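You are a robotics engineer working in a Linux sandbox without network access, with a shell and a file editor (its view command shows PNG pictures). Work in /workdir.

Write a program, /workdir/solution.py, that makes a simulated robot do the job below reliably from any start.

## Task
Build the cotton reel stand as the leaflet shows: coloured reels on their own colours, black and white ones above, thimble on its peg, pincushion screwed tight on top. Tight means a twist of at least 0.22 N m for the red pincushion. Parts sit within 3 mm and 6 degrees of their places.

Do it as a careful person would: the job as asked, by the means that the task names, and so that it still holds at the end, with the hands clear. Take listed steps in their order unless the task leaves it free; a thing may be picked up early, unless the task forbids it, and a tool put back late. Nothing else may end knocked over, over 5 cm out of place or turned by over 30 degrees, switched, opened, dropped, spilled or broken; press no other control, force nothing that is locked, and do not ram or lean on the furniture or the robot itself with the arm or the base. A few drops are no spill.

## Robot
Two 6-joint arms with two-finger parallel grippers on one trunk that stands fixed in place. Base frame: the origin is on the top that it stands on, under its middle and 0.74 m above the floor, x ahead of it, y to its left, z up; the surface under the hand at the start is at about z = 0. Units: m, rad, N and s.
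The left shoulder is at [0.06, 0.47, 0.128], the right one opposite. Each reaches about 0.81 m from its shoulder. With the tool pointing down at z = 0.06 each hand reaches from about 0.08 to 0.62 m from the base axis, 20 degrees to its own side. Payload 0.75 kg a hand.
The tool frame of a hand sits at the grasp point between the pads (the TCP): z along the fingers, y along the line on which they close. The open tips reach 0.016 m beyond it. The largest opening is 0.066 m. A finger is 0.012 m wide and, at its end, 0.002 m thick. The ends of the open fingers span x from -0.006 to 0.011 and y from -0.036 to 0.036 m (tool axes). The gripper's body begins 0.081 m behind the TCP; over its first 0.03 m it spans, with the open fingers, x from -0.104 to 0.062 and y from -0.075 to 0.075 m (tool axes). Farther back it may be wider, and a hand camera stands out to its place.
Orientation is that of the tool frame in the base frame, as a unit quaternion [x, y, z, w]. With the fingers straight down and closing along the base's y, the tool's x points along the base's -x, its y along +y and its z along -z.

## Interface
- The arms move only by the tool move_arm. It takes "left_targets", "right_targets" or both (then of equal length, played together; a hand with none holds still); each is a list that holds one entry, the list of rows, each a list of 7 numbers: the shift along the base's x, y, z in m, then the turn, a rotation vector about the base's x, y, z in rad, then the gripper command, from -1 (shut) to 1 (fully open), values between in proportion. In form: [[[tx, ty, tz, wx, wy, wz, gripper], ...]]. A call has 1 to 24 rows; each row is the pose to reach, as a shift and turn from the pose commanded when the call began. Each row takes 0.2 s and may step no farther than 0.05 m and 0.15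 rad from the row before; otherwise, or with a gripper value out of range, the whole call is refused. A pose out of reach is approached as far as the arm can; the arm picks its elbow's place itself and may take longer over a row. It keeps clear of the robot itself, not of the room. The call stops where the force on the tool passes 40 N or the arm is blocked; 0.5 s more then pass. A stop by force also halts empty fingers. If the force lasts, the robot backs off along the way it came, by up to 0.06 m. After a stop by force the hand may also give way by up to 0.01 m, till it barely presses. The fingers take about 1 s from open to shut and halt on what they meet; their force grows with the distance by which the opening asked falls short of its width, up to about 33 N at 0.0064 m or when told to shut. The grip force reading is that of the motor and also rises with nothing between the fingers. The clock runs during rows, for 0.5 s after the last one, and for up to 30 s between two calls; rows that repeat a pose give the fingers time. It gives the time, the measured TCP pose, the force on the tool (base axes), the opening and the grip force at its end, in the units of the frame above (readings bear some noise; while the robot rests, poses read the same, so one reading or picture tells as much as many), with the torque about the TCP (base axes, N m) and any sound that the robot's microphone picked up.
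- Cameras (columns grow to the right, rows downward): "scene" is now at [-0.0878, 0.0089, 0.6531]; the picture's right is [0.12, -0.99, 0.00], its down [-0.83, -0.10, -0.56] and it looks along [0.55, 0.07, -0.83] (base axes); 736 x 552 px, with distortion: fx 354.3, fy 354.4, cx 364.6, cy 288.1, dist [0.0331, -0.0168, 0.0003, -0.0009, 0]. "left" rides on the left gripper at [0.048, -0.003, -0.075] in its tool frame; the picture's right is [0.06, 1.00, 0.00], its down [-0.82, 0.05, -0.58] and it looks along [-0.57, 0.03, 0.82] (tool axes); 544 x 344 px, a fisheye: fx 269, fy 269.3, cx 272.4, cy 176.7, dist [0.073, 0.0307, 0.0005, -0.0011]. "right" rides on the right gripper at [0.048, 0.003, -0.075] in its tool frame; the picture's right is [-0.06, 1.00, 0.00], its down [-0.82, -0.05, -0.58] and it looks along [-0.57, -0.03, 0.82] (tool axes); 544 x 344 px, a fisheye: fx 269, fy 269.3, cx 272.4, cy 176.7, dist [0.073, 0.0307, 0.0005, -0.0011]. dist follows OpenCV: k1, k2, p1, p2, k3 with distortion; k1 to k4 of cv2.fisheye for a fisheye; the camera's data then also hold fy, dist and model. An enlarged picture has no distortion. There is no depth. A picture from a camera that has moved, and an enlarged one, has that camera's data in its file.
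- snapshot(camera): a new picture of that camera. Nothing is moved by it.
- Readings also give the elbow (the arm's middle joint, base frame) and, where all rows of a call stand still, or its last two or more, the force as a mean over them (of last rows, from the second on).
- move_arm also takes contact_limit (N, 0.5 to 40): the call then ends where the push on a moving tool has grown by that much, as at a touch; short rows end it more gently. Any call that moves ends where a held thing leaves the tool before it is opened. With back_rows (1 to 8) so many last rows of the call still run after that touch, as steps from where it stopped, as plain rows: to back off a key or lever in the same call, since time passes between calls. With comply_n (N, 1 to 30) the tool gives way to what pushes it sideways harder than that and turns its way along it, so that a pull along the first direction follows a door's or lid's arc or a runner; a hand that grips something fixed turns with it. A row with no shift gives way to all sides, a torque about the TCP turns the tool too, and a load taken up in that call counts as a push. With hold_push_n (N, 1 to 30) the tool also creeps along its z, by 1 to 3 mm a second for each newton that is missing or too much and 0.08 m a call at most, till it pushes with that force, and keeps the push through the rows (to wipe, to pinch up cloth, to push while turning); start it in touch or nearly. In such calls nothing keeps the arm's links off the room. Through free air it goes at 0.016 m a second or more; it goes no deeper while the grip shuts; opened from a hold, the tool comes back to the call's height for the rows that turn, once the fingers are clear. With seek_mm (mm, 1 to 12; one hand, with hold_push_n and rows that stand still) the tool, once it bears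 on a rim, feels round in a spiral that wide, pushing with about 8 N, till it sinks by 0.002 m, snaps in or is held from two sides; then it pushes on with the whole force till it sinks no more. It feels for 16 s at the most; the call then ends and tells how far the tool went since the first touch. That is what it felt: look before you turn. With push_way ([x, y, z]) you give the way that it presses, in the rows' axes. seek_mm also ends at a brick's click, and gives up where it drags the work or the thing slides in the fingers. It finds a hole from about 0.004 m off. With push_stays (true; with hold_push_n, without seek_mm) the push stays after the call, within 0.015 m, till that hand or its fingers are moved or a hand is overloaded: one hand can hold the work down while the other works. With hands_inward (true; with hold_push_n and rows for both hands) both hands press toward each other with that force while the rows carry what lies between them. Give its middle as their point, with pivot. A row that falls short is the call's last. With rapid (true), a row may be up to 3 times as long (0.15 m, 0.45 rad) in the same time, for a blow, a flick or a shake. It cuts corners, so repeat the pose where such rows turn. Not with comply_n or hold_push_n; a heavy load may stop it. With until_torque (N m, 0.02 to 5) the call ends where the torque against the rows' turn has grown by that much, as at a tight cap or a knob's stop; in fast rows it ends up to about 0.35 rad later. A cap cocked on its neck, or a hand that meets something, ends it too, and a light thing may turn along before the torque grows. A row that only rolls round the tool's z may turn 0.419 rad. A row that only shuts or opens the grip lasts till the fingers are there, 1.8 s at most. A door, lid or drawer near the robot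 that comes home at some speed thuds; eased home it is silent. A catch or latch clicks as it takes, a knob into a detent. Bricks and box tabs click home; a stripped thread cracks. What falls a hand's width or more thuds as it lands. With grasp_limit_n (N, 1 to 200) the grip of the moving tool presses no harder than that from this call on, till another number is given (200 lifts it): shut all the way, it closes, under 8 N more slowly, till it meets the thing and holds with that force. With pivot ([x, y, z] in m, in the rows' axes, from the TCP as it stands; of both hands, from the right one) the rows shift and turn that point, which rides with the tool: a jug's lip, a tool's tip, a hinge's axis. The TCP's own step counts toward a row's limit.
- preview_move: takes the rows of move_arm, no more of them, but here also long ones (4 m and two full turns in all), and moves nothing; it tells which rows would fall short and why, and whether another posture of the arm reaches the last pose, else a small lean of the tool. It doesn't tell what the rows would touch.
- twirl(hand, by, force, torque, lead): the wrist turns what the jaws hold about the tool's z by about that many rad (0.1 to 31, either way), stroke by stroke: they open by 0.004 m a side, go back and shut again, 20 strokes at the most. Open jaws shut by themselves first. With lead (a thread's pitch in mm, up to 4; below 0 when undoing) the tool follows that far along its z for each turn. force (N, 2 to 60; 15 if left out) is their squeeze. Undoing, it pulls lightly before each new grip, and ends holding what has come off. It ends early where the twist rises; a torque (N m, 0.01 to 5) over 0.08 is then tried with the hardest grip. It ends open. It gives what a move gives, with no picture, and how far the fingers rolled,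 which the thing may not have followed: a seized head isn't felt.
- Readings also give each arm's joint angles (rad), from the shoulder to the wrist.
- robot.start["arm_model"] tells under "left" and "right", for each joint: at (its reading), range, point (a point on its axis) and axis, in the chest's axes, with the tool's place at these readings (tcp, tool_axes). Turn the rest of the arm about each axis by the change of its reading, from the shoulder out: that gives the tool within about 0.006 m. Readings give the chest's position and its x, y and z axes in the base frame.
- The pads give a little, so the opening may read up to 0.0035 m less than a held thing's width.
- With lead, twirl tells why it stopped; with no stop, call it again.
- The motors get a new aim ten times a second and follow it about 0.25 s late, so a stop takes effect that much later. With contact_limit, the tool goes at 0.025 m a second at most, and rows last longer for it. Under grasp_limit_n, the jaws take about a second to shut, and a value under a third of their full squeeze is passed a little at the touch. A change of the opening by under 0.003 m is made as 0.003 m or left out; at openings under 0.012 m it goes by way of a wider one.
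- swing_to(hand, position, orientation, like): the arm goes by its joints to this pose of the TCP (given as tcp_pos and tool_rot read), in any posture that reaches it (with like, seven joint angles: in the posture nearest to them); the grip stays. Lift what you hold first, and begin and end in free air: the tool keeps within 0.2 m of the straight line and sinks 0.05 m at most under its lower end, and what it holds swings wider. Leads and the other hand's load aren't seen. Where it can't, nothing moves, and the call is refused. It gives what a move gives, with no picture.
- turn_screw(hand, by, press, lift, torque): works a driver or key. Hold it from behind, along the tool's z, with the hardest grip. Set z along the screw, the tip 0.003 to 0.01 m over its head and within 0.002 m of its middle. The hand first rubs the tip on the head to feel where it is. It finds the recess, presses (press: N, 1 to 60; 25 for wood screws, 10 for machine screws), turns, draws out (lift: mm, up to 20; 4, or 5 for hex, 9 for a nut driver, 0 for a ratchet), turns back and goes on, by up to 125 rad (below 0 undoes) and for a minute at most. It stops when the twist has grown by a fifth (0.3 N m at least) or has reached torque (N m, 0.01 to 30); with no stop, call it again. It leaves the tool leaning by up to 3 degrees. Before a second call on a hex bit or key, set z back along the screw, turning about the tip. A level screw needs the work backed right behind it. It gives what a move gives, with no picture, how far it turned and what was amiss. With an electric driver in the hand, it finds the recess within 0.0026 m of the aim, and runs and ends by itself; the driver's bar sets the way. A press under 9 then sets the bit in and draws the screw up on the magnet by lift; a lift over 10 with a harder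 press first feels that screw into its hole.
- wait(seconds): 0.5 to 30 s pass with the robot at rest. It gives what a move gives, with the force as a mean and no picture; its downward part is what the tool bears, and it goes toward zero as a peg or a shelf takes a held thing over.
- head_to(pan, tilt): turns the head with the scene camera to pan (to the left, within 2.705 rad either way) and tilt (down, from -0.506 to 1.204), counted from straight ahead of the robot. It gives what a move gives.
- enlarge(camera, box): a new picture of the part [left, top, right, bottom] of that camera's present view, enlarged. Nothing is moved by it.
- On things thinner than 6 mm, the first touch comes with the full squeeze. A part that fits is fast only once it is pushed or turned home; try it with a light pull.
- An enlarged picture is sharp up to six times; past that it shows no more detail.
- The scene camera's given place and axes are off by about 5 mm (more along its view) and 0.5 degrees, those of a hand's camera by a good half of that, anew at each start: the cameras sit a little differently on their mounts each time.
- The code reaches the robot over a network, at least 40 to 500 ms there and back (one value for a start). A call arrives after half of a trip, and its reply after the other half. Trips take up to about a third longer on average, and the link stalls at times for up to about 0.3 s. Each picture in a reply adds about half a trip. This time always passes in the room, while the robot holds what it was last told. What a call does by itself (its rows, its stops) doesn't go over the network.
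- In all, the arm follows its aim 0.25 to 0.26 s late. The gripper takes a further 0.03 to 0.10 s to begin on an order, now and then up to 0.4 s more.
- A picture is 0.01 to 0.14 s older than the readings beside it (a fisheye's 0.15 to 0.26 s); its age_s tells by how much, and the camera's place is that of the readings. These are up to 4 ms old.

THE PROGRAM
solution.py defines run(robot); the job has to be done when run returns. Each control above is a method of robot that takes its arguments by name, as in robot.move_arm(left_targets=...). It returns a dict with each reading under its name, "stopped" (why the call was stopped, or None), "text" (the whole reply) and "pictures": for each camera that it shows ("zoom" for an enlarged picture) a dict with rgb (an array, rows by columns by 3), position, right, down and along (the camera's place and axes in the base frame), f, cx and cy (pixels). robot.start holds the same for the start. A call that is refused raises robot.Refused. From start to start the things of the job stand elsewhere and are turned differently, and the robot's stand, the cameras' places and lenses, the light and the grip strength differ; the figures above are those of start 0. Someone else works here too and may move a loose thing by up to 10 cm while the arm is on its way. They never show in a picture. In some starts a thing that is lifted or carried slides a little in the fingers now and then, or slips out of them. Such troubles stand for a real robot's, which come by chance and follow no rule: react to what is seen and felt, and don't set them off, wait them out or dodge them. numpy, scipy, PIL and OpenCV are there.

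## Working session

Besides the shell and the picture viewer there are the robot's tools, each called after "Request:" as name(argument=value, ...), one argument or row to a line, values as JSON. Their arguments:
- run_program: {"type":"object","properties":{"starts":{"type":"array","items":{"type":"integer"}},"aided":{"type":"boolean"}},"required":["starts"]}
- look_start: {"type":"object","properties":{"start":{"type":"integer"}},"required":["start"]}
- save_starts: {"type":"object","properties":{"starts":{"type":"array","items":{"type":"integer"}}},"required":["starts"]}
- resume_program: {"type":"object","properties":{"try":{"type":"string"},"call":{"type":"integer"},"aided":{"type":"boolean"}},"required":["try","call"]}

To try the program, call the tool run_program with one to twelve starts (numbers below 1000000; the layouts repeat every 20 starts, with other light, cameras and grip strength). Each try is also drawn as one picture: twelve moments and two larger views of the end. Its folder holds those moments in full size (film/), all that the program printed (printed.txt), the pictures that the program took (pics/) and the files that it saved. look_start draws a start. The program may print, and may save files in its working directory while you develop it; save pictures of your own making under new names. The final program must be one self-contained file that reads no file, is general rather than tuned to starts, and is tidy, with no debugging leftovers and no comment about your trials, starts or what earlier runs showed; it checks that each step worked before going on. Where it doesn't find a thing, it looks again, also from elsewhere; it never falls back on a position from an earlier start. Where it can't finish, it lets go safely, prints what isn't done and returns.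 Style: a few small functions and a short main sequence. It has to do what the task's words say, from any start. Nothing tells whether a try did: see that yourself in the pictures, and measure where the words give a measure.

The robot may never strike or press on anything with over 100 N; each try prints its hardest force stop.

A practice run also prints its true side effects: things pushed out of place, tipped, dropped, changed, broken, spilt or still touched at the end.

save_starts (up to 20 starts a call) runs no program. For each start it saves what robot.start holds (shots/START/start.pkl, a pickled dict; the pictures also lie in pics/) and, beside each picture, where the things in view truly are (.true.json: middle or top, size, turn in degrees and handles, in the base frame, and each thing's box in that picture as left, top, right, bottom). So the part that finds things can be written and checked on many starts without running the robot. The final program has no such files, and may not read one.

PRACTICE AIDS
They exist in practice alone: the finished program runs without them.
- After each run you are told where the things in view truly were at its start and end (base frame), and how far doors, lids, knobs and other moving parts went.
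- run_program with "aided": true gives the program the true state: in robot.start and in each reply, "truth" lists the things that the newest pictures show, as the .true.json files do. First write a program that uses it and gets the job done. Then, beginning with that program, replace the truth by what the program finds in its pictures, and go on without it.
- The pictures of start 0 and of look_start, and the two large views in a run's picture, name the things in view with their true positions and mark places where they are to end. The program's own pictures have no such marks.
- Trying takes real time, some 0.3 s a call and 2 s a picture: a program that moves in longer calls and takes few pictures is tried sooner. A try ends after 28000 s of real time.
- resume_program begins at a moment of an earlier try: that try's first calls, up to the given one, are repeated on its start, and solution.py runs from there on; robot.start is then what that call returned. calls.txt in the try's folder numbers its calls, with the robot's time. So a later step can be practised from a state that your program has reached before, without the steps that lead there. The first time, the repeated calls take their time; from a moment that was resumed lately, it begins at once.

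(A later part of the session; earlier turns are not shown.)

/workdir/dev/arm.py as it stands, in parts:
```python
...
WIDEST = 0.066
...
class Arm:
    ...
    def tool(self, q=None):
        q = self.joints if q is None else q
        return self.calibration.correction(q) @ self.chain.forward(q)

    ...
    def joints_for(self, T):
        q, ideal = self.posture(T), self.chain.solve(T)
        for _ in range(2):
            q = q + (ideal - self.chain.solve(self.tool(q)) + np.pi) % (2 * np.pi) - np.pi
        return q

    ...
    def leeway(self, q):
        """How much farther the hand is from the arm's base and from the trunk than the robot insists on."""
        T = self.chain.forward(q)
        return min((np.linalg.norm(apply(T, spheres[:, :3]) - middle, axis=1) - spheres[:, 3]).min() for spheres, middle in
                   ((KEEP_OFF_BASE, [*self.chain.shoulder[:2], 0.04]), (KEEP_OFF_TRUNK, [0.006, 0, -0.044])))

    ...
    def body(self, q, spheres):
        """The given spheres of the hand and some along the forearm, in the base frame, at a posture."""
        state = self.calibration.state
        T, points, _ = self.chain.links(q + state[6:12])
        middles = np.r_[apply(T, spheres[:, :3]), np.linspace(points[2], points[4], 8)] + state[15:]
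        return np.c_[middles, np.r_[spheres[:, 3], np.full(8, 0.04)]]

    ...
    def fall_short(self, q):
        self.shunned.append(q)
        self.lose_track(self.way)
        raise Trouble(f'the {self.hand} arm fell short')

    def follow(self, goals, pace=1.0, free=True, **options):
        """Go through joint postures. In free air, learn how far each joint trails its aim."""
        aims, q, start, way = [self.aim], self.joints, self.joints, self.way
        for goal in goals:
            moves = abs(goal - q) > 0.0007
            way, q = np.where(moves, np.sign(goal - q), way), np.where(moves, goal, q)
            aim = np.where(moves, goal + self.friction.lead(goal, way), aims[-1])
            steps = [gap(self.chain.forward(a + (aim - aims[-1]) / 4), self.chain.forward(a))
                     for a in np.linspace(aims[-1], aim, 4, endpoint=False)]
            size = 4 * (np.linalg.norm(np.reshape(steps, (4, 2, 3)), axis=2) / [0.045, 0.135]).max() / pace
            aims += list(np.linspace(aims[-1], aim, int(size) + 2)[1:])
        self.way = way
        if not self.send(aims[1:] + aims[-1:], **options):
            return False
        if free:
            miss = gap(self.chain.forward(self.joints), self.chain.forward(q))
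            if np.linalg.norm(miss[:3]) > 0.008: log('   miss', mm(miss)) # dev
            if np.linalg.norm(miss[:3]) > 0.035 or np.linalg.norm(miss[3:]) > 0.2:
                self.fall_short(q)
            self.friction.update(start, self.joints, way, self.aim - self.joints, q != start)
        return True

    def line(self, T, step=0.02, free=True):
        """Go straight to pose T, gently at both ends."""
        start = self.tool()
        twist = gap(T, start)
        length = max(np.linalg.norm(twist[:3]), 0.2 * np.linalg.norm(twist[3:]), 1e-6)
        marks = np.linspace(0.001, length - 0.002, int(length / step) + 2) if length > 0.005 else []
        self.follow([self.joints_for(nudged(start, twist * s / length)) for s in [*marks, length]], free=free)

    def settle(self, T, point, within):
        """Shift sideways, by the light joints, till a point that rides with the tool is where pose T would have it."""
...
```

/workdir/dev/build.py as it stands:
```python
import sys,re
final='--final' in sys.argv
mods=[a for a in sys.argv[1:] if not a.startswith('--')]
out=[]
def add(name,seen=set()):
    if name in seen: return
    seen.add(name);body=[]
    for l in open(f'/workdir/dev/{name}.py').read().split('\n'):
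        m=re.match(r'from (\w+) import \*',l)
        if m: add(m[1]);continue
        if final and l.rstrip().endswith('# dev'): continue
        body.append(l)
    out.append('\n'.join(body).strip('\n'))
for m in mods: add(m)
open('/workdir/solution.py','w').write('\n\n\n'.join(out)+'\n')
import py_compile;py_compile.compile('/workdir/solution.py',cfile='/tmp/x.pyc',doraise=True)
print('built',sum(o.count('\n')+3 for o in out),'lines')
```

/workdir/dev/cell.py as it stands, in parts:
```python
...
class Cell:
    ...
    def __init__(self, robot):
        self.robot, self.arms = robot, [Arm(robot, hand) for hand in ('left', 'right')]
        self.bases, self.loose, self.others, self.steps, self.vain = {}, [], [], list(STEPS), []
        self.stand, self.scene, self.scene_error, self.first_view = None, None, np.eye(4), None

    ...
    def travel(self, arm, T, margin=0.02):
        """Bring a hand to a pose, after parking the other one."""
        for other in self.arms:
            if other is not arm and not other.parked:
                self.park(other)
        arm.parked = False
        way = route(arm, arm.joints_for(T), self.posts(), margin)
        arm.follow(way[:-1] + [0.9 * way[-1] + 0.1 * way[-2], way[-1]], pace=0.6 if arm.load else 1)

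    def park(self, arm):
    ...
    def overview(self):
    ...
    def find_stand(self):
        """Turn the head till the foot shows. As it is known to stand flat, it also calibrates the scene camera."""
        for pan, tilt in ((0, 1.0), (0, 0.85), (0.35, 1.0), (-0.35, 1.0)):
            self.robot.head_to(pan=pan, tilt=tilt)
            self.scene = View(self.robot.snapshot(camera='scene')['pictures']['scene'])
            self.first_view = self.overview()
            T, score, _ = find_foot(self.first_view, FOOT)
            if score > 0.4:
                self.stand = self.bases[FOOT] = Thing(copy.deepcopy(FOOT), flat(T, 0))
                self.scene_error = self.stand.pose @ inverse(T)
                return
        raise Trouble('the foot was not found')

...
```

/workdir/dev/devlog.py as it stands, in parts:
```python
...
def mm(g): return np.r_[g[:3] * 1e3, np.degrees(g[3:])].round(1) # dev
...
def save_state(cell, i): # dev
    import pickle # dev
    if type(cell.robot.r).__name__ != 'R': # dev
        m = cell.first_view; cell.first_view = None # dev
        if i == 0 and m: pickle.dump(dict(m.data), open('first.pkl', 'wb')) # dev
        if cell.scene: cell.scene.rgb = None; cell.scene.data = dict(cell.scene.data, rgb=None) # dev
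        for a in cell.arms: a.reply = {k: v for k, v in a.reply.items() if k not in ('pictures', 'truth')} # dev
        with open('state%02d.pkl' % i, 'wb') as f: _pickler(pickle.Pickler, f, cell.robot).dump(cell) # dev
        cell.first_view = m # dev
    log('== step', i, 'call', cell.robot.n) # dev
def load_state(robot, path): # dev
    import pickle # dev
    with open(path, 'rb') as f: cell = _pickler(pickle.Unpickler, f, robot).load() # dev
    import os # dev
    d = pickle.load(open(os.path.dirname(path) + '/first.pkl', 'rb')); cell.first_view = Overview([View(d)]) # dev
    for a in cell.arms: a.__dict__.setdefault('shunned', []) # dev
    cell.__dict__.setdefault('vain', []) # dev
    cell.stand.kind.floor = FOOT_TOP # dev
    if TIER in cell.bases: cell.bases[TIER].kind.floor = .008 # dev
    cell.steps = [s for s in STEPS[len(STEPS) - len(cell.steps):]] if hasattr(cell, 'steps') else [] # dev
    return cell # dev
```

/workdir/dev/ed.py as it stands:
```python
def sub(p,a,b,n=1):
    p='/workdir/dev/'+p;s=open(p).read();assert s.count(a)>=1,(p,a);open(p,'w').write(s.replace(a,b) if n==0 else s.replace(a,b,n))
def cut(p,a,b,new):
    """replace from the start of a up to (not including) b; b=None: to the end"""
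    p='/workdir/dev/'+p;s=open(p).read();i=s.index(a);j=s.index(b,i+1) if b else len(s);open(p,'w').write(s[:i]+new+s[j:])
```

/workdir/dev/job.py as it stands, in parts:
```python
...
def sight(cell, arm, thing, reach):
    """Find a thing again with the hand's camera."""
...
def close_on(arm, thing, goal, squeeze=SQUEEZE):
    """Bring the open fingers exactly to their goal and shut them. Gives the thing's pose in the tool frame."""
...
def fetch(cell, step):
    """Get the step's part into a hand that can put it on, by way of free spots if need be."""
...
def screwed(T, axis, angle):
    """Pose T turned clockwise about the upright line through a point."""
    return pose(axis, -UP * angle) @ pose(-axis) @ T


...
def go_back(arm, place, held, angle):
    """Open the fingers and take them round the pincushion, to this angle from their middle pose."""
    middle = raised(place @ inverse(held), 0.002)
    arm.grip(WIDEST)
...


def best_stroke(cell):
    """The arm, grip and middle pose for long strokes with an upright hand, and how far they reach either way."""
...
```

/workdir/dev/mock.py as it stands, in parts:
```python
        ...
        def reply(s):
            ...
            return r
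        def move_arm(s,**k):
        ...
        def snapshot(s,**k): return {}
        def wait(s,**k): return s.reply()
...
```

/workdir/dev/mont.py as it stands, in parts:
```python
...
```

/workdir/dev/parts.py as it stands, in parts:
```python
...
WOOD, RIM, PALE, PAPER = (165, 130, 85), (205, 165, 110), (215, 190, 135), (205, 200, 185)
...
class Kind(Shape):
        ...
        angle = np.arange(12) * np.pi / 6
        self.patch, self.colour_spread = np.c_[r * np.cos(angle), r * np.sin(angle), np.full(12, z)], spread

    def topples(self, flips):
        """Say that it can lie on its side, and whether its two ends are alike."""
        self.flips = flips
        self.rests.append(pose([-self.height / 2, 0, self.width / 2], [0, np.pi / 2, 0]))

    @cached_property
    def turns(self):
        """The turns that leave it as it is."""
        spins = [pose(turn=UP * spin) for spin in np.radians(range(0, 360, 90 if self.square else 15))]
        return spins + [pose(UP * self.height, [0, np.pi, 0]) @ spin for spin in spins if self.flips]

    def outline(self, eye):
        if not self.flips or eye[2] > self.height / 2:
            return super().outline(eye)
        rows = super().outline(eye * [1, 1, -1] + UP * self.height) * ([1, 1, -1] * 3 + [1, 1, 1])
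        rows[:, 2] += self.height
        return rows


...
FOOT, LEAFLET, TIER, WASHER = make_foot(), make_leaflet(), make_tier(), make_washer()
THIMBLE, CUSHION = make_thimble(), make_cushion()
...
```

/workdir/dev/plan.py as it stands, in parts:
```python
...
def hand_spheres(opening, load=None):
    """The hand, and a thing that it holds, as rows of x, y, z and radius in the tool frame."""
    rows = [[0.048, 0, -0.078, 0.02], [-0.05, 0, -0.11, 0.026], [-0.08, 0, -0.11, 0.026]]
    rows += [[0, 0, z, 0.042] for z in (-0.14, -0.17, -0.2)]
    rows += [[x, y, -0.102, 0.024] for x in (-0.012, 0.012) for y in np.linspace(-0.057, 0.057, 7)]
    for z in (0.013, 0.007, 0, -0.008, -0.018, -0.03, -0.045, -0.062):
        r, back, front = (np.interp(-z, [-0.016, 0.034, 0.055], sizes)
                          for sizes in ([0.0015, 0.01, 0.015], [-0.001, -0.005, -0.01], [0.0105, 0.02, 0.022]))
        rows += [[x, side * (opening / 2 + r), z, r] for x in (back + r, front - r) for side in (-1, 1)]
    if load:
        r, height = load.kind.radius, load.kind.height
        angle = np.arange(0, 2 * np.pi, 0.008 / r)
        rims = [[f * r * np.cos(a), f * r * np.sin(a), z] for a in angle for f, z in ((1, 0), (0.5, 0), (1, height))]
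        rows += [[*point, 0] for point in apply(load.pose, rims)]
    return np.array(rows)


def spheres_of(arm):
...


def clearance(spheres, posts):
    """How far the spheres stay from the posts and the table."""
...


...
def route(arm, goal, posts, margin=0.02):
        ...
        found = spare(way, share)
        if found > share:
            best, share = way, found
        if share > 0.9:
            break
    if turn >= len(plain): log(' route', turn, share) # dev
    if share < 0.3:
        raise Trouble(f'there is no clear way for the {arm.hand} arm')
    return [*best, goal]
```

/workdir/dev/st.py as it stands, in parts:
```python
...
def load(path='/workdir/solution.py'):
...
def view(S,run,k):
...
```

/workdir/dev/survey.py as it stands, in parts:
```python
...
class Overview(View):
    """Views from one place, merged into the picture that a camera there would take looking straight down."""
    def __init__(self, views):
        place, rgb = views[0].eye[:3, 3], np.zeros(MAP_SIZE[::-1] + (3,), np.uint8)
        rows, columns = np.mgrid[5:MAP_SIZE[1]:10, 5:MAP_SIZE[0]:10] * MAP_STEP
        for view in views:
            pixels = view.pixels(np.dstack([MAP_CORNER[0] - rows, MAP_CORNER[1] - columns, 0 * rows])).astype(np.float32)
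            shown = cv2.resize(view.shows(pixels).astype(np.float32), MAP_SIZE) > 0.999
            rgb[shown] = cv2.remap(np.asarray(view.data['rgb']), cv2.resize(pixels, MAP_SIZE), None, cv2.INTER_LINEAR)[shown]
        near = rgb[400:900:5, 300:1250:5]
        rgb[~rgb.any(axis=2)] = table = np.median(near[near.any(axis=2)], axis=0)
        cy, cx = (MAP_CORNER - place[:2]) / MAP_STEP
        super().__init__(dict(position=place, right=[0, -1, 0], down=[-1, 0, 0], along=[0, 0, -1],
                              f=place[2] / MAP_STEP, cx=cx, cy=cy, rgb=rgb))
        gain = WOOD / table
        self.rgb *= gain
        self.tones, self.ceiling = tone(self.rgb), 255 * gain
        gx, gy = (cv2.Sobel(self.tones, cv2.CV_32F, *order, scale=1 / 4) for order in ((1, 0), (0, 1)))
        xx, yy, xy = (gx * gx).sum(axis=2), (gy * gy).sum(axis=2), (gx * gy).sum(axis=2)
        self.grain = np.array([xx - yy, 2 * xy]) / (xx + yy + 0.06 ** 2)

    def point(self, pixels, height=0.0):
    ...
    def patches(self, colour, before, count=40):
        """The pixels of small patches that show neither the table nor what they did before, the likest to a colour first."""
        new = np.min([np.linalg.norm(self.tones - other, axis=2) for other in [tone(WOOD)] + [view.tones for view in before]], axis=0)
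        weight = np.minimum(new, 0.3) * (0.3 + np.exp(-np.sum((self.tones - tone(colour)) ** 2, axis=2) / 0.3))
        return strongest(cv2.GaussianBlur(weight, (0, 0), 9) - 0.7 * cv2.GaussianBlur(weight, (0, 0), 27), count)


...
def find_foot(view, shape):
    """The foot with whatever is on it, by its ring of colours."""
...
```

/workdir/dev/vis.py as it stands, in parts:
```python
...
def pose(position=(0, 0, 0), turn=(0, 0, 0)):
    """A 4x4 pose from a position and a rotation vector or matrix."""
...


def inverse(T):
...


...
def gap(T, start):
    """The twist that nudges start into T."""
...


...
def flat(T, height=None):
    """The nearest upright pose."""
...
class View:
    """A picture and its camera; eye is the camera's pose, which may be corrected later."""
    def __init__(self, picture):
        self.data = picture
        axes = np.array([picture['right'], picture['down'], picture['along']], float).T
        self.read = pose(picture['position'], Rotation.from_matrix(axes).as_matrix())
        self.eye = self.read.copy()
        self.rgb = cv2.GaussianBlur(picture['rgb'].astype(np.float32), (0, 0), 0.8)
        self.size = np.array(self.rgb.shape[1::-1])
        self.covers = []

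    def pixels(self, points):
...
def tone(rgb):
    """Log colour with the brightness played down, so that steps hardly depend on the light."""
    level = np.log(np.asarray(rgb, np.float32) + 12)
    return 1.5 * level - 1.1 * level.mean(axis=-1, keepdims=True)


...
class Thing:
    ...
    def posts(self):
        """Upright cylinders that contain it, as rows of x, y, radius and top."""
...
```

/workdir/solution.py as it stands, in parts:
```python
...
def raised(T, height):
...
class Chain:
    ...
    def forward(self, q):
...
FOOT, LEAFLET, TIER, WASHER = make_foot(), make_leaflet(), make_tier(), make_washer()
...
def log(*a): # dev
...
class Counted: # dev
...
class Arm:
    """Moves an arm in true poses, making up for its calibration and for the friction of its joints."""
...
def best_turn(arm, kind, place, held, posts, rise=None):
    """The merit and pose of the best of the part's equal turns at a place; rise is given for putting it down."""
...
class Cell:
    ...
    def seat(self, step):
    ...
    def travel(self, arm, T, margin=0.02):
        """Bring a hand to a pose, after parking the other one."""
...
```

```bash
cd /workdir/dev && cat x_res.py && python3 - <<'E'
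from ed import *
sub('vis.py',"""        self.rgb = cv2.GaussianBlur(picture['rgb'].astype(np.float32), (0, 0), 0.8)
        self.size = np.array(self.rgb.shape[1::-1])
        self.covers = []
""","""        self.size = np.array(picture['rgb'].shape[1::-1])
        self.covers = []

    @cached_property
    def rgb(self):
        return cv2.GaussianBlur(self.data['rgb'].astype(np.float32), (0, 0), 0.8)
""")
sub('vis.py',"""    return 1.5 * level - 1.1 * level.mean(axis=-1, keepdims=True)""","""    level -= 0.73 * level.mean(axis=-1, keepdims=True)
    return 1.5 * level""")
sub('survey.py',"""        gx, gy = (cv2.Sobel(self.tones, cv2.CV_32F, *order, scale=1 / 4) for order in ((1, 0), (0, 1)))
        xx, yy, xy = (gx * gx).sum(axis=2), (gy * gy).sum(axis=2), (gx * gy).sum(axis=2)
        self.grain = np.array([xx - yy, 2 * xy]) / (xx + yy + 0.06 ** 2)
""","""
    @cached_property
    def grain(self):
        \"\"\"The direction of the edge at each pixel, as the cosine and sine of twice its angle.\"\"\"
        xx = yy = xy = 0
        for layer in range(3):
            gx, gy = (cv2.Sobel(self.tones[..., layer], cv2.CV_32F, *order, scale=1 / 4) for order in ((1, 0), (0, 1)))
            xx, yy, xy = xx + gx * gx, yy + gy * gy, xy + gx * gy
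        return np.array([xx - yy, 2 * xy]) / (xx + yy + 0.06 ** 2)
""")
sub('survey.py',"for other in [tone(WOOD)] + [view.tones for view in before]]","for other in (tone(WOOD), *before)]")
sub('survey.py',"neither the table nor what they did before,","neither the table nor the tones they had before,")
cut('cell.py',"            self.first_view = self.overview()","            if score > 0.4:","""            view = self.overview()
            T, score, _ = find_foot(view, FOOT)
""")
sub('cell.py',"""                self.scene_error = self.stand.pose @ inverse(T)
""","""                self.scene_error, self.first_tones = self.stand.pose @ inverse(T), view.tones.astype(np.float16)
                self.first_data = view.data # dev
""")
sub('cell.py','self.first_view','self.first_tones',0)
sub('devlog.py',"""        m = cell.first_view; cell.first_view = None # dev
        if i == 0 and m: pickle.dump(dict(m.data), open('first.pkl', 'wb')) # dev
        if cell.scene: cell.scene.rgb = None; cell.scene.data = dict(cell.scene.data, rgb=None) # dev
""","""        m = cell.first_tones; cell.first_tones = None # dev
        if 'first_data' in vars(cell): pickle.dump(dict(vars(cell).pop('first_data')), open('first.pkl', 'wb')) # dev
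        if cell.scene: cell.scene.data = dict(cell.scene.data, rgb=None) # dev
""")
sub('devlog.py',"cell.first_view = m","cell.first_tones = m")
sub('devlog.py',"cell.first_view = Overview([View(d)])","cell.first_tones = Overview([View(d)]).tones")
E
cd /workdir; python3 dev/build.py job; sed -i 's/\[v0\]/[t0]/g; s/v0=S.Overview(\[S.View(p) for p in pics\[1:\]\])/t0=S.Overview([S.View(p) for p in pics[1:]]).tones.astype(np.float16)/' /tmp/mem.py; python3 /tmp/mem.py
```

```text
from job import *
def run(robot):
    global PREVIEW
    PREVIEW = True
    robot = Counted(robot)
    cell = load_state(robot, '/workdir/runs/020_start19/state10.pkl')
    send = Arm.send
    def send2(self, aims, **o):
        log('send', self.hand, len(aims), 'aim', self.aim, '->', aims[-1], 'bias', self.friction.state[:6])
        for q in aims[::4]: log('      ', q, self.chain.forward(q)[:3, 3])
        r = send(self, aims, **o)
        log('   got', self.joints, self.reply['text'][:0])
        return r
    Arm.send = send2
    for k in range(2):
        try:
            if k: start_afresh(cell)
            fit_part(cell, cell.steps[0])
            break
        except Trouble as t:
            log('TROUBLE', t)
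built 1688 lines
start 91 MB 91 0.6s
loaded 109 MB 109 0.6s
map 188 MB 163 0.9s
map 213 MB 213 1.3s
foot 214 MB 214 1.4s
leaf 215 MB 215 1.8s
found thi 0.68 lon 0.65 yel 0.52 gre 0.63 tea 0.69 blu 0.59 pur 0.63 pin 0.46 red 0.64 ora 0.61 tie 0.68 sho 0.61 bla 0.59 whi 0.56 bla 0.61 whi 0.49 was 0.51 pin 0.44
parts 263 MB 264 4.8s
patches 263 MB 264 5.0s
```

```bash
cd /workdir && sed -n '/TROUBLE/,+12p' runs/022_start27/log.txt | cut -c1-170 | head -60; grep -B8 "fell short" runs/022_start27/log.txt | cut -c1-170 | head -24
```

```text
 757 TROUBLE Trouble('the pink reel was not gripped') call 237
 757 == step 107 call 237
 777 survey foot [0.6, 0.6] [ 0.  -0.  -0.   0.  -0.  -0.1]
 780   on seat? 0.02 3.34
 780 found pin 0.47 red 0.64 ora 0.60 tie 0.64 sho 0.59 bla 0.58 whi 0.58 bla 0.59 whi 0.56 was 0.61 pin 0.47
 780 survey 11 missing [] k051
 780 == step 7 call 253
 780 pick pink reel left 20
 786 sight pink reel left 0.50 [-0.  -0.2 -0.9 -0.  -0.1  0. ] k052
 791   at [ 0.2 -0.1 -0.3 -0.2  0.   0.1] width 30.40 27.40
 799  watch 0.59 [-0.1  0.  -0.  -0.  -0.   0.1] k053
 801   load 0.60 0.60 [-1.2 -0.1  0.8 -0.1 -0.   0. ] w 30.40 
 801   stand 0.54 [ 0.7 -0.2 -0.2  0.1 -0.  -0.6] k054
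 948 TROUBLE Trouble('the right arm fell short') call 326
 948 == step 110 call 326
 963    miss [-40.9  20.2   7.    1.1  -0.7   3.7]
 963 TROUBLE Trouble('the right arm fell short') call 329
 963 == step 210 call 329
 984 survey foot [0.59, 0.59] [ 0.3  1.  -0.   0.  -0.   0.7]
 985 found sho 0.58 bla 0.58 whi 0.59 bla 0.60 whi 0.56 was 0.60 pin 0.46
 985 survey 7 missing [] k065
1000   load 0.21 0.37 [ 4.2 -0.3 -1.3  0.   4.6 -2.1] w 25.70 k066
1007   over [0.1 0.2 3.7 0.3 0.1 0.2]
1009   put down [-0.5  1.5 -0.1  0.5  0.1  0. ]
1013   check 0.59 [-0.9  1.8  0.6  0.3  0.1  9.2] open 51.00 k067
1013 == step 10 call 352
 906   seat [ 0.3  0.2  1.1  0.4 -0.2  0. ]
 916   check 0.73 [ 0.2  0.1 -1.2  0.2 -0.3  0. ] open 56.00 k063
 918 == step 10 call 316
 918 pick tier right 20
 920    miss [ 1.9 -2.4 11.7  0.5 -1.  -0.5]
 922 sight tier right 0.59 [ 0.3  0.1  0.5  0.  -0.   0.4] k064
 935   at [ 0.2 -0.   0.4  0.4 -0.4  0.5] width 25.70 27.10
 948    miss [ 37.8 -11.3 -24.2  -3.   -0.5  -5.8]
 948 TROUBLE Trouble('the right arm fell short') call 326
 948 == step 110 call 326
 963    miss [-40.9  20.2   7.    1.1  -0.7   3.7]
 963 TROUBLE Trouble('the right arm fell short') call 329
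```

```bash
cd /workdir && sed -n 316,331p runs/022_start27/calls.txt | cut -c1-200; cat > /tmp/s.py <<'E'
import sys;sys.path.insert(0,'/workdir/dev')
from st import *
S=load();os.chdir('/tmp/tl');np.set_printoptions(precision=3,suppress=True,linewidth=200)
class R: n=0
for k in (10,110,210):
    c=S.load_state(R(),f'/workdir/runs/022_start27/state{k}.pkl');a=c.arms[1]
    print(k,'joints',a.joints,'aim',a.aim,'tool',a.tool()[:3,3],a.tool()[:3,2],'leeway',a.leeway(a.joints),[ (q,a.leeway(q),a.tool(q)[:3,3]) for q in a.shunned])
    print(a.reply['text'][:1200].replace('\n',' | ') if k==110 else '')
    print('room',S.clearance(a.body(a.joints,S.spheres_of(a)),c.posts()),'bias',a.friction.state)
print(c.stand.pose[:3,3])
E
python3 /tmp/s.py
```

```text
316 712.4 s move_arm
317 716.6 s move_arm
318 717.2 s snapshot
319 720.9 s move_arm
320 726.0 s move_arm
321 728.2 s move_arm
322 730.8 s move_arm
323 732.5 s move_arm
324 735.0 s move_arm
325 740.1 s move_arm
326 741.8 s move_arm
327 743.2 s move_arm
328 748.7 s move_arm
329 750.0 s move_arm
330 751.3 s move_arm
331 753.6 s move_arm
10 joints [ 1.302 -0.051  2.29   0.23   0.476 -0.398] aim [ 1.306 -0.053  2.268  0.223  0.483 -0.39 ] tool [ 0.14  -0.115  0.066] [ 0.     0.432 -0.902] leeway 0.07708047467308382 [(array([ 1.106,  0.568,  0.817,  0.138,  1.426, -0.4  ]), np.float64(0.25799190253185483), array([0.294, 0.052, 0.219])), (array([-0.003, -0.559,  1.931, -0.014,  1.513,  0.031]), np.float64(0.1892072502109408), array([ 0.3 , -0.47,  0.28]))]

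room 0.016620916275427382 bias [ 0.002  0.008 -0.017 -0.011  0.005  0.014  0.002  0.011  0.006  0.002  0.003  0.002]
110 joints [ 1.055  0.623  0.792  0.091  1.433 -0.354] aim [ 1.057  0.638  0.786  0.093  1.436 -0.356] tool [0.331 0.041 0.195] [ 0.048  0.298 -0.953] leeway 0.2646132191947924 [(array([ 1.106,  0.568,  0.817,  0.138,  1.426, -0.4  ]), np.float64(0.25799190253185483), array([0.294, 0.052, 0.219]))]
time_s: 741.8 | left_tcp_pos: [0.3012, 0.4717, 0.2886] | left_tool_rot: [0.013, 0.991, 0.014, 0.136] | left_force: [0.5, 0.0, -0.2] | left_torque: [0.0, -0.01, 0.0] | left_gripper_width: 0.0561 | left_finger_force: 0.0 | left_joint angles: [0.016, -0.546, 0.0, 1.895, -0.028, 1.52, -0.012] | left_elbow: [-0.045, 0.472, 0.4152] | right_tcp_pos: [0.3293, 0.0414, 0.193] | right_tool_rot: [-0.64, 0.753, 0.093, 0.123] | right_force: [2.7, -13.4, 1.1] | right_torque: [-0.01, -0.13, 0.1] | right_gripper_width: 0.0257 | right_finger_force: 26.8 | right_joint angles: [1.056, 0.623, 0.0, 0.792, 0.091, 1.433, -0.354] | right_elbow: [0.1699, -0.276, 0.337] | right joints allow a turn about the tool's z of: [3.316, -2.618] | chest position: [0.0001, 0.0001, 0.1279] | chest axes: [[1.0, 0.0, 0.0], [0.0, 1.0, 0.0], [0.0, 0.0, 1.0]] | head pan, tilt: [-0.002, 0.998]
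room 0.008944197176177851 bias [0.    0.    0.    0.    0.    0.    0.002 0.011 0.006 0.002 0.003 0.002]
210 joints [ 0.089 -0.692  1.984 -0.004  1.581  0.061] aim [ 0.087 -0.686  1.978 -0.006  1.578  0.059] tool [ 0.259 -0.45   0.287] [ 0.258  0.035 -0.965] leeway 0.17011762580389736 [(array([ 1.106,  0.568,  0.817,  0.138,  1.426, -0.4  ]), np.float64(0.25799190253185483), array([0.294, 0.052, 0.219])), (array([-0.003, -0.559,  1.931, -0.014,  1.513,  0.031]), np.float64(0.1892072502109408), array([ 0.3 , -0.47,  0.28]))]

room 0.11568057241498156 bias [0.    0.    0.    0.    0.    0.    0.002 0.011 0.006 0.002 0.003 0.002]
[0.294 0.051 0.   ]
```

```bash
cd /workdir && cp solution.py /tmp/sol_022.py && cat > dev/x_res.py <<'E'
from job import *
def run(robot):
    global PREVIEW
    PREVIEW = True
    robot = Counted(robot)
    cell = load_state(robot, '/workdir/runs/022_start27/state10.pkl')
    send = Arm.send
    def send2(self, aims, **o):
        log('send', self.hand, len(aims), 'aim', self.aim, '->', aims[-1], 'bias', self.friction.state[:6])
        for q in aims[::2]: log('      ', q, self.chain.forward(q)[:3, 3] * 1e3, self.leeway(q))
        r = send(self, aims, **o)
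        log('   got', self.joints, self.chain.forward(self.joints)[:3, 3] * 1e3, self.reply['right_force'], self.reply['time_s'])
        return r
    Arm.send = send2
    try:
        arm = fetch(cell, cell.steps[0])
        place = best_turn(arm, TIER, cell.seat(cell.steps[0]), arm.load.pose, cell.posts(), cell.steps[0].hover)[1]
        cell.travel(arm, raised(place @ inverse(arm.load.pose), cell.steps[0].hover))
    except Trouble as t:
        log('TROUBLE', t)
    arm = cell.arms[1]
    robot.snapshot(camera='scene'); robot.snapshot(camera='right')
    for k in range(3):
        r = robot.wait(seconds=0.5); log(r['right_tcp_pos'], r['right_force'])
E
python3 dev/build.py x_res
```

```text
built 1713 lines
```

Request:
resume_program(
  try="022_start27",
  call=316,
)

```text
start 27: the program ran to its end; ended at 723 s after 7 calls; force stops 0; side effects: none; picture: runs/023_start27/film.png
truly, at the start (base frame, m): reel stand foot middle [0.273, 0.05, 0.087], turned -92.0 degrees; red cotton reel middle [0.221, 0.248, 0.021], turned -158.0 degrees; orange cotton reel middle [0.482, -0.337, 0.021], turned -90.0 degrees; yellow cotton reel middle [0.348, 0.316, 0.021], turned 137.0 degrees; green cotton reel middle [0.068, 0.136, 0.021], turned -49.0 degrees; teal cotton reel middle [0.466, -0.027, 0.021], turned 98.0 degrees; blue cotton reel middle [0.199, 0.434, 0.021], turned 49.0 degrees; purple cotton reel middle [0.45, 0.182, 0.021], turned -2.0 degrees; pink cotton reel middle [0.409, 0.338, 0.021], turned 17.0 degrees; white cotton reel middle [0.29, -0.156, 0.021], turned 69.0 degrees; black cotton reel middle [0.268, 0.44, 0.021], turned 115.0 degrees; white cotton reel middle [0.289, 0.256, 0.021], turned -96.0 degrees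; black cotton reel middle [0.069, 0.203, 0.021], turned -162.0 degrees; silver thimble middle [0.48, 0.349, 0.012], turned 100.0 degrees; long turned pillar middle [0.361, -0.274, 0.034], turned -102.0 degrees; round tier middle [0.242, -0.362, 0.02], turned 112.0 degrees
truly, at the end (base frame, m): reel stand foot middle [0.273, 0.049, 0.087], turned -92.0 degrees; red cotton reel middle [0.218, 0.051, 0.043], turned -176.0 degrees; orange cotton reel middle [0.237, -0.003, 0.043], turned -49.0 degrees; yellow cotton reel middle [0.289, -0.025, 0.043], turned -178.0 degrees; green cotton reel middle [0.342, -0.006, 0.043], turned -95.0 degrees; teal cotton reel middle [0.367, 0.046, 0.043], turned 157.0 degrees; blue cotton reel middle [0.346, 0.099, 0.043], turned 34.0 degrees; purple cotton reel middle [0.296, 0.122, 0.043], turned -26.0 degrees; pink cotton reel middle [0.241, 0.103, 0.043], turned -16.0 degrees; white cotton reel middle [0.29, -0.156, 0.021], turned 69.0 degrees; black cotton reel middle [0.268, 0.44, 0.021], turned 115.0 degrees; white cotton reel middle [0.289, 0.256, 0.021], turned -96.0 degrees; black cotton reel middle [0.069, 0.203, 0.021], turned -162.0 degrees; silver thimble middle [0.172, 0.053, 0.034], turned 37.0 degrees; long turned pillar middle [0.292, 0.048, 0.056], turned -69.0 degrees; round tier middle [0.242, -0.362, 0.02], turned 112.0 degrees
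```

```bash
cd /workdir && cut -c1-200 runs/023_start27/log.txt | head -60; cat runs/023_start27/calls.txt | tail -8
```

```text
 525 pick tier left 20
 525 send right 16 aim [ 1.31 -0.05  2.27  0.22  0.48 -0.39] -> [-0.   -0.56  1.91 -0.03  1.52  0.04] bias [ 0.    0.01 -0.02 -0.01  0.    0.01]
 525        [ 1.31 -0.05  2.27  0.22  0.48 -0.39] [ 137.67 -106.15   72.32] 0.08
 525        [ 1.09 -0.14  2.21  0.18  0.65 -0.32] [ 209.72 -138.2   108.74] 0.16
 525        [ 0.87 -0.22  2.15  0.14  0.83 -0.24] [ 270.38 -190.18  145.83] 0.18
 525        [ 0.65 -0.31  2.09  0.09  1.   -0.17] [ 312.99 -257.7   182.94] 0.18
 525        [ 0.46 -0.38  2.04  0.06  1.15 -0.11] [ 331.31 -322.19  214.19] 0.19
 525        [ 0.28 -0.45  1.99  0.02  1.3  -0.04] [ 331.33 -387.84  244.55] 0.19
 525        [ 0.09 -0.52  1.93 -0.01  1.45  0.02] [ 313.11 -448.98  273.54] 0.19
 525        [-0.   -0.56  1.91 -0.03  1.52  0.04] [ 297.68 -476.09  287.37] 0.20
 528    got [ 0.46  0.02  1.24 -0.28  1.85  0.93] [ 401.8 -359.9  324.9] [3.0, 2.1, 0.5] 717.30
 528    miss [105.7 113.6  45.   -6.4   3.3 -30.5]
 528 TROUBLE the right arm fell short
 531 [0.4015, -0.36, 0.3252] [4.2, 2.0, 1.5]
 532 [0.4014, -0.3601, 0.3253] [4.1, 1.2, 1.1]
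 532 [0.4013, -0.3602, 0.3254] [2.6, 1.7, 1.9]
316 712.4 s move_arm
317 713.2 s preview_move
318 717.3 s move_arm
319 717.7 s snapshot
320 718.3 s snapshot
321 719.9 s wait
322 721.4 s wait
323 722.8 s wait
```

```bash
cd /workdir && python3 - <<'E'
import sys;sys.path.insert(0,'dev')
from ed import *
sub('devlog.py',"with open('state%02d.pkl' % i, 'wb') as f:","import os; name = 'state%02d.pkl' % i # dev\n        with open('state%02d_%d.pkl' % (i, cell.robot.n) if os.path.exists(name) else name, 'wb') as f:")
E
cat > dev/x_res.py <<'E'
from job import *
def run(robot):
    robot = Counted(robot)
    cell = load_state(robot, '/workdir/runs/022_start27/state110.pkl')
    arm = cell.arms[1]
    log(robot.start['text'])
    robot.snapshot(camera='scene'); robot.snapshot(camera='right')
    for k in range(3):
        r = robot.wait(seconds=0.5); log(r['right_tcp_pos'], r['right_force'], r['right_joint angles'])
    log(robot.preview_move(right_targets=[[[0, 0, 0, 0, 0, 0, -1], [-0.038, 0.011, 0.024, 0, 0, 0, -1]]])['text'])
    for d in ([0, 0, 0], [0, 0, 0.02], [0, 0, 0.03]):
        r = robot.move_arm(right_targets=[[[*d, 0, 0, 0, -1]] * 3]); log(r['right_tcp_pos'], r['right_force'], r['right_joint angles'])
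E
python3 dev/build.py x_res
```

```text
built 1702 lines
```

Request:
resume_program(
  try="022_start27",
  call=326,
)

```text
start 27: the program ran to its end; ended at 753 s after 9 calls; force stops 0; side effects: reel tier is still touched; picture: runs/024_start27/film.png
truly, at the start (base frame, m): reel stand foot middle [0.273, 0.05, 0.087], turned -92.0 degrees; red cotton reel middle [0.221, 0.248, 0.021], turned -158.0 degrees; orange cotton reel middle [0.482, -0.337, 0.021], turned -90.0 degrees; yellow cotton reel middle [0.348, 0.316, 0.021], turned 137.0 degrees; green cotton reel middle [0.068, 0.136, 0.021], turned -49.0 degrees; teal cotton reel middle [0.466, -0.027, 0.021], turned 98.0 degrees; blue cotton reel middle [0.199, 0.434, 0.021], turned 49.0 degrees; purple cotton reel middle [0.45, 0.182, 0.021], turned -2.0 degrees; pink cotton reel middle [0.409, 0.338, 0.021], turned 17.0 degrees; white cotton reel middle [0.29, -0.156, 0.021], turned 69.0 degrees; black cotton reel middle [0.268, 0.44, 0.021], turned 115.0 degrees; white cotton reel middle [0.289, 0.256, 0.021], turned -96.0 degrees; black cotton reel middle [0.069, 0.203, 0.021], turned -162.0 degrees; silver thimble middle [0.48, 0.349, 0.012], turned 100.0 degrees; long turned pillar middle [0.361, -0.274, 0.034], turned -102.0 degrees; round tier middle [0.242, -0.362, 0.02], turned 112.0 degrees
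truly, at the end (base frame, m): reel stand foot middle [0.273, 0.05, 0.087], turned -92.0 degrees; red cotton reel middle [0.219, 0.051, 0.043], turned -172.0 degrees; orange cotton reel middle [0.239, -0.002, 0.043], turned -52.0 degrees; yellow cotton reel middle [0.29, -0.024, 0.043], turned -172.0 degrees; green cotton reel middle [0.343, -0.004, 0.043], turned -98.0 degrees; teal cotton reel middle [0.366, 0.048, 0.043], turned 158.0 degrees; blue cotton reel middle [0.346, 0.101, 0.043], turned 36.0 degrees; purple cotton reel middle [0.296, 0.123, 0.043], turned -29.0 degrees; pink cotton reel middle [0.243, 0.104, 0.043], turned -16.0 degrees; white cotton reel middle [0.29, -0.156, 0.021], turned 69.0 degrees; black cotton reel middle [0.268, 0.44, 0.021], turned 115.0 degrees; white cotton reel middle [0.289, 0.256, 0.021], turned -96.0 degrees; black cotton reel middle [0.069, 0.203, 0.021], turned -162.0 degrees; silver thimble middle [0.173, 0.052, 0.034], turned 33.0 degrees; long turned pillar middle [0.293, 0.05, 0.056], turned -81.0 degrees; round tier middle [0.29, 0.054, 0.229], turned -171.0 degrees
```

```bash
cd /workdir && cut -c1-200 runs/024_start27/log.txt | grep -v "^left_\|^chest\|^head" | head -40; ls runs/024_start27/pics | tail; python3 dev/mont.py /tmp/m.jpg 2 1 $(ls runs/024_start27/pics/*scene.png | tail -1) $(ls runs/024_start27/pics/*right.png | tail -1)
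```

```text
  26 time_s: 741.8
right_tcp_pos: [0.3293, 0.0415, 0.1932]
right_tool_rot: [-0.64, 0.753, 0.093, 0.123]
right_force: [1.4, -14.2, 1.0]
right_torque: [-0.04, -0.17, 0.1]
right_gripper_width: 0.0257
right_finger_force: 27.2
right_joint angles: [1.056, 0.623, 0.0, 0.792, 0.091, 1.433, -0.354]
right_elbow: [0.17, -0.2759, 0.3371]
right joints allow a turn about the tool's z of: [3.316, -2.618]
  37 [0.3294, 0.0417, 0.1931] [3.0, -12.8, -0.3] [1.056, 0.625, 0.0, 0.791, 0.091, 1.433, -0.354]
  42 [0.3294, 0.0418, 0.1931] [4.6, -11.3, 2.0] [1.056, 0.625, 0.0, 0.789, 0.091, 1.433, -0.354]
  47 [0.3294, 0.0419, 0.1931] [4.6, -11.1, 1.4] [1.056, 0.625, 0.0, 0.789, 0.091, 1.433, -0.354]
  48 every row is in reach
  53 [0.3294, 0.042, 0.193] [4.4, -10.0, 1.9] [1.056, 0.625, 0.0, 0.789, 0.093, 1.433, -0.354]
  60 [0.3273, 0.0431, 0.2048] [1.8, -12.1, -5.2] [1.058, 0.656, 0.0, 0.689, 0.093, 1.513, -0.342]
  65 [0.2891, 0.0623, 0.2377] [-3.2, -6.8, -3.7] [1.126, 0.763, 0.0, 0.38, 0.115, 1.714, -0.316]
376_scene.json
376_scene.png
377_right.json
377_right.png
```

View /tmp/m.jpg

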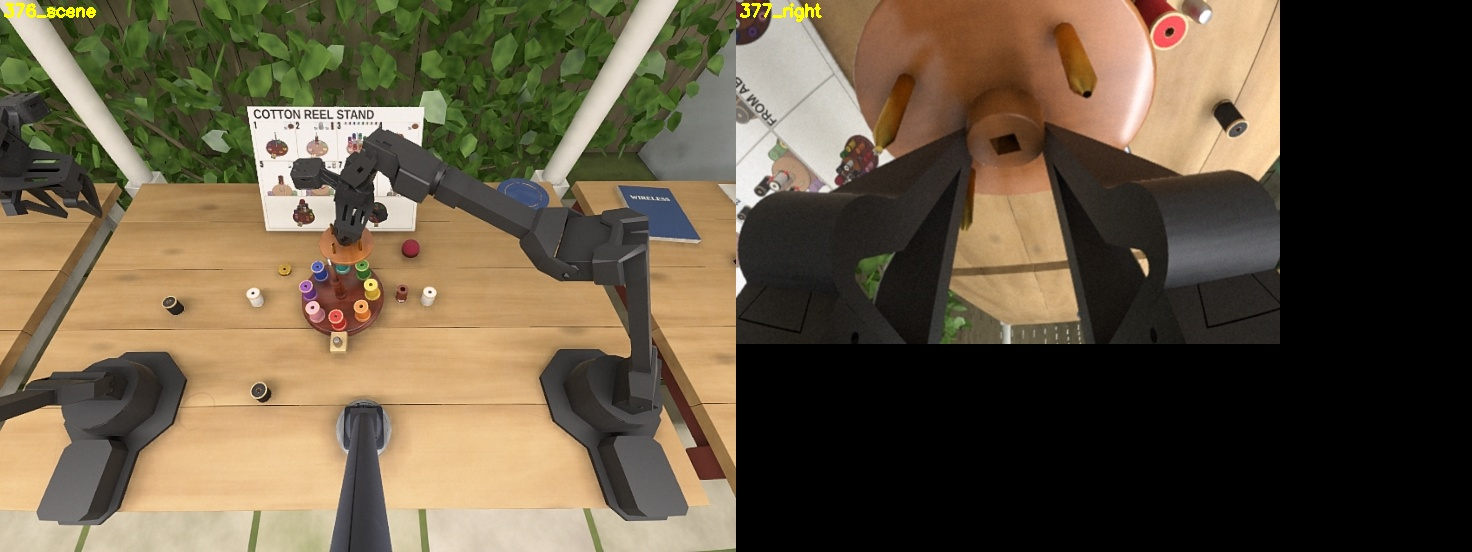

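```bash
cd /workdir/dev && python3 - <<'E'
from ed import *
sub('plan.py',"""        angle = np.arange(0, 2 * np.pi, 0.008 / r)
        rims = [[f * r * np.cos(a), f * r * np.sin(a), z] for a in angle for f, z in ((1, 0), (0.5, 0), (1, height))]
""","""        rings = [(r, height)] + [(inner, 0) for inner in np.arange(r, 0, -0.011)]
        rims = [[r * np.cos(a), r * np.sin(a), z] for r, z in rings for a in np.arange(0, 2 * np.pi, 0.009 / r)]
""")
sub('plan.py',"""    return [*best, goal]
""","""    return [*best, 0.9 * goal + 0.1 * best[-1], goal]


def legs(arm, way):
    \"\"\"The way with a halt shortly before its end, so that the arm's sag is known where room gets tight.\"\"\"
    end = arm.chain.forward(way[-1])[:3, 3]
    for i in reversed(range(len(way))):
        for q in np.linspace(way[i], way[i - 1] if i else arm.joints, 20):
            if np.linalg.norm(arm.chain.forward(q)[:3, 3] - end) > 0.09:
                return [way[:i] + [q], way[i:]]
    return [way]
""")
sub('cell.py',"""        arm.follow(way[:-1] + [0.9 * way[-1] + 0.1 * way[-2], way[-1]], pace=0.6 if arm.load else 1)
""","""        for leg in legs(arm, way) if arm.load else [way]:
            arm.follow(leg, pace=0.6 if arm.load else 1)
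""")
sub('arm.py',"""> 0.2:
                self.fall_short(q)""","""> 0.2:
                self.send(aims[::-1])
                self.fall_short(q)""")
E
cat > x_stroke.py <<'E'
from job import *
def run(robot):
    robot = Counted(robot)
    cell = load_state(robot, '/workdir/runs/022_start22/state19.pkl')
    cushion = cell.bases[CUSHION]
    arm, held, cushion.pose, back, on = best_stroke(cell)
    arm.opening = WIDEST
    cell.travel(arm, raised(cushion.pose @ inverse(held), 0.035))
    sight(cell, arm, cushion, 0.012)
    arm.line(raised(cushion.pose @ inverse(held), 0.002))
    go_back(arm, cushion.pose, held, -back)
    for rep in range(3):
        sight(cell, arm, cushion, 0.006)
        cushion.pose = flat(cushion.pose)
        start = screwed(cushion.pose @ inverse(held), cushion.pose[:3, 3], -back)
        if rep:
            gripped = close_on(arm, cushion, start)
        else:
            arm.line(start); arm.settle(start, CUSHION.pad, 0.0015); gripped = held
        T = raised(arm.tool(), -0.001); axis = (arm.tool() @ gripped)[:3, 3]
        marks = np.linspace(0, back + on, 11); shift = np.zeros(3)
        for a, b in zip(marks, marks[1:]):
            goals = [arm.joints_for(pose(shift) @ screwed(T, axis, x)) for x in np.linspace(a, b, 5)[1:]]
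            arm.follow(goals, free=False)
            d = gap(arm.tool(), screwed(T, axis, b))
            log(rep, b, mm(d), 'dq', (arm.joints - goals[-1]) * 1e3, 'q', goals[-1], 'way', arm.way, 'F', np.array(arm.reply[arm.hand + '_force']), 'shift', shift * 1e3)
            if rep == 2: shift -= d[:3] * [1, 1, 0]
        go_back(arm, cushion.pose, held, -back)
    sight(cell, arm, cushion, 0.006)
E
cd /workdir; python3 dev/build.py x_stroke
```

```text
built 1731 lines
```

Request:
resume_program(
  try="022_start22",
  call=461,
)

```text
start 22: the program ran to its end; ended at 980 s after 54 calls; force stops 0; side effects: none; picture: runs/025_start22/film.png
truly, at the start (base frame, m): reel stand foot middle [0.346, 0.005, 0.087], turned 7.0 degrees; red cotton reel middle [0.592, 0.328, 0.021], turned 7.0 degrees; orange cotton reel middle [0.127, -0.17, 0.021], turned 154.0 degrees; yellow cotton reel middle [0.49, 0.13, 0.021], turned -1.0 degrees; green cotton reel middle [0.252, 0.347, 0.021], turned -109.0 degrees; teal cotton reel middle [0.464, -0.298, 0.021], turned -110.0 degrees; blue cotton reel middle [0.199, 0.118, 0.021], turned 24.0 degrees; purple cotton reel middle [0.43, 0.311, 0.021], turned 84.0 degrees; pink cotton reel middle [0.186, 0.219, 0.021], turned -171.0 degrees; white cotton reel middle [0.523, -0.331, 0.021], turned 64.0 degrees; black cotton reel middle [0.373, 0.304, 0.021], turned -128.0 degrees; white cotton reel middle [0.417, 0.207, 0.021], turned -114.0 degrees; black cotton reel middle [0.496, -0.041, 0.021], turned -166.0 degrees; silver thimble middle [0.303, 0.266, 0.012], turned -94.0 degrees; long turned pillar middle [0.584, -0.36, 0.034], turned -15.0 degrees; round tier middle [0.319, -0.415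, 0.02], turned -7.0 degrees
truly, at the end (base frame, m): reel stand foot middle [0.342, 0.005, 0.087], turned 5.0 degrees; red cotton reel middle [0.346, -0.048, 0.043], turned -33.0 degrees; orange cotton reel middle [0.398, -0.022, 0.043], turned 140.0 degrees; yellow cotton reel middle [0.413, 0.031, 0.043], turned -67.0 degrees; green cotton reel middle [0.387, 0.082, 0.043], turned -129.0 degrees; teal cotton reel middle [0.333, 0.098, 0.043], turned -104.0 degrees; blue cotton reel middle [0.283, 0.073, 0.043], turned 29.0 degrees; purple cotton reel middle [0.266, 0.018, 0.043], turned 30.0 degrees; pink cotton reel middle [0.293, -0.031, 0.043], turned -135.0 degrees; white cotton reel middle [0.367, -0.001, 0.121], turned 157.0 degrees; black cotton reel middle [0.364, 0.052, 0.121], turned 156.0 degrees; white cotton reel middle [0.312, 0.05, 0.121], turned -140.0 degrees; black cotton reel middle [0.314, -0.003, 0.121], turned -150.0 degrees; silver thimble middle [0.352, -0.094, 0.034], turned -103.0 degrees; long turned pillar middle [0.34, 0.024, 0.056], turned 30.0 degrees; round tier middle [0.34, 0.025, 0.11], turned 93.0 degrees
```

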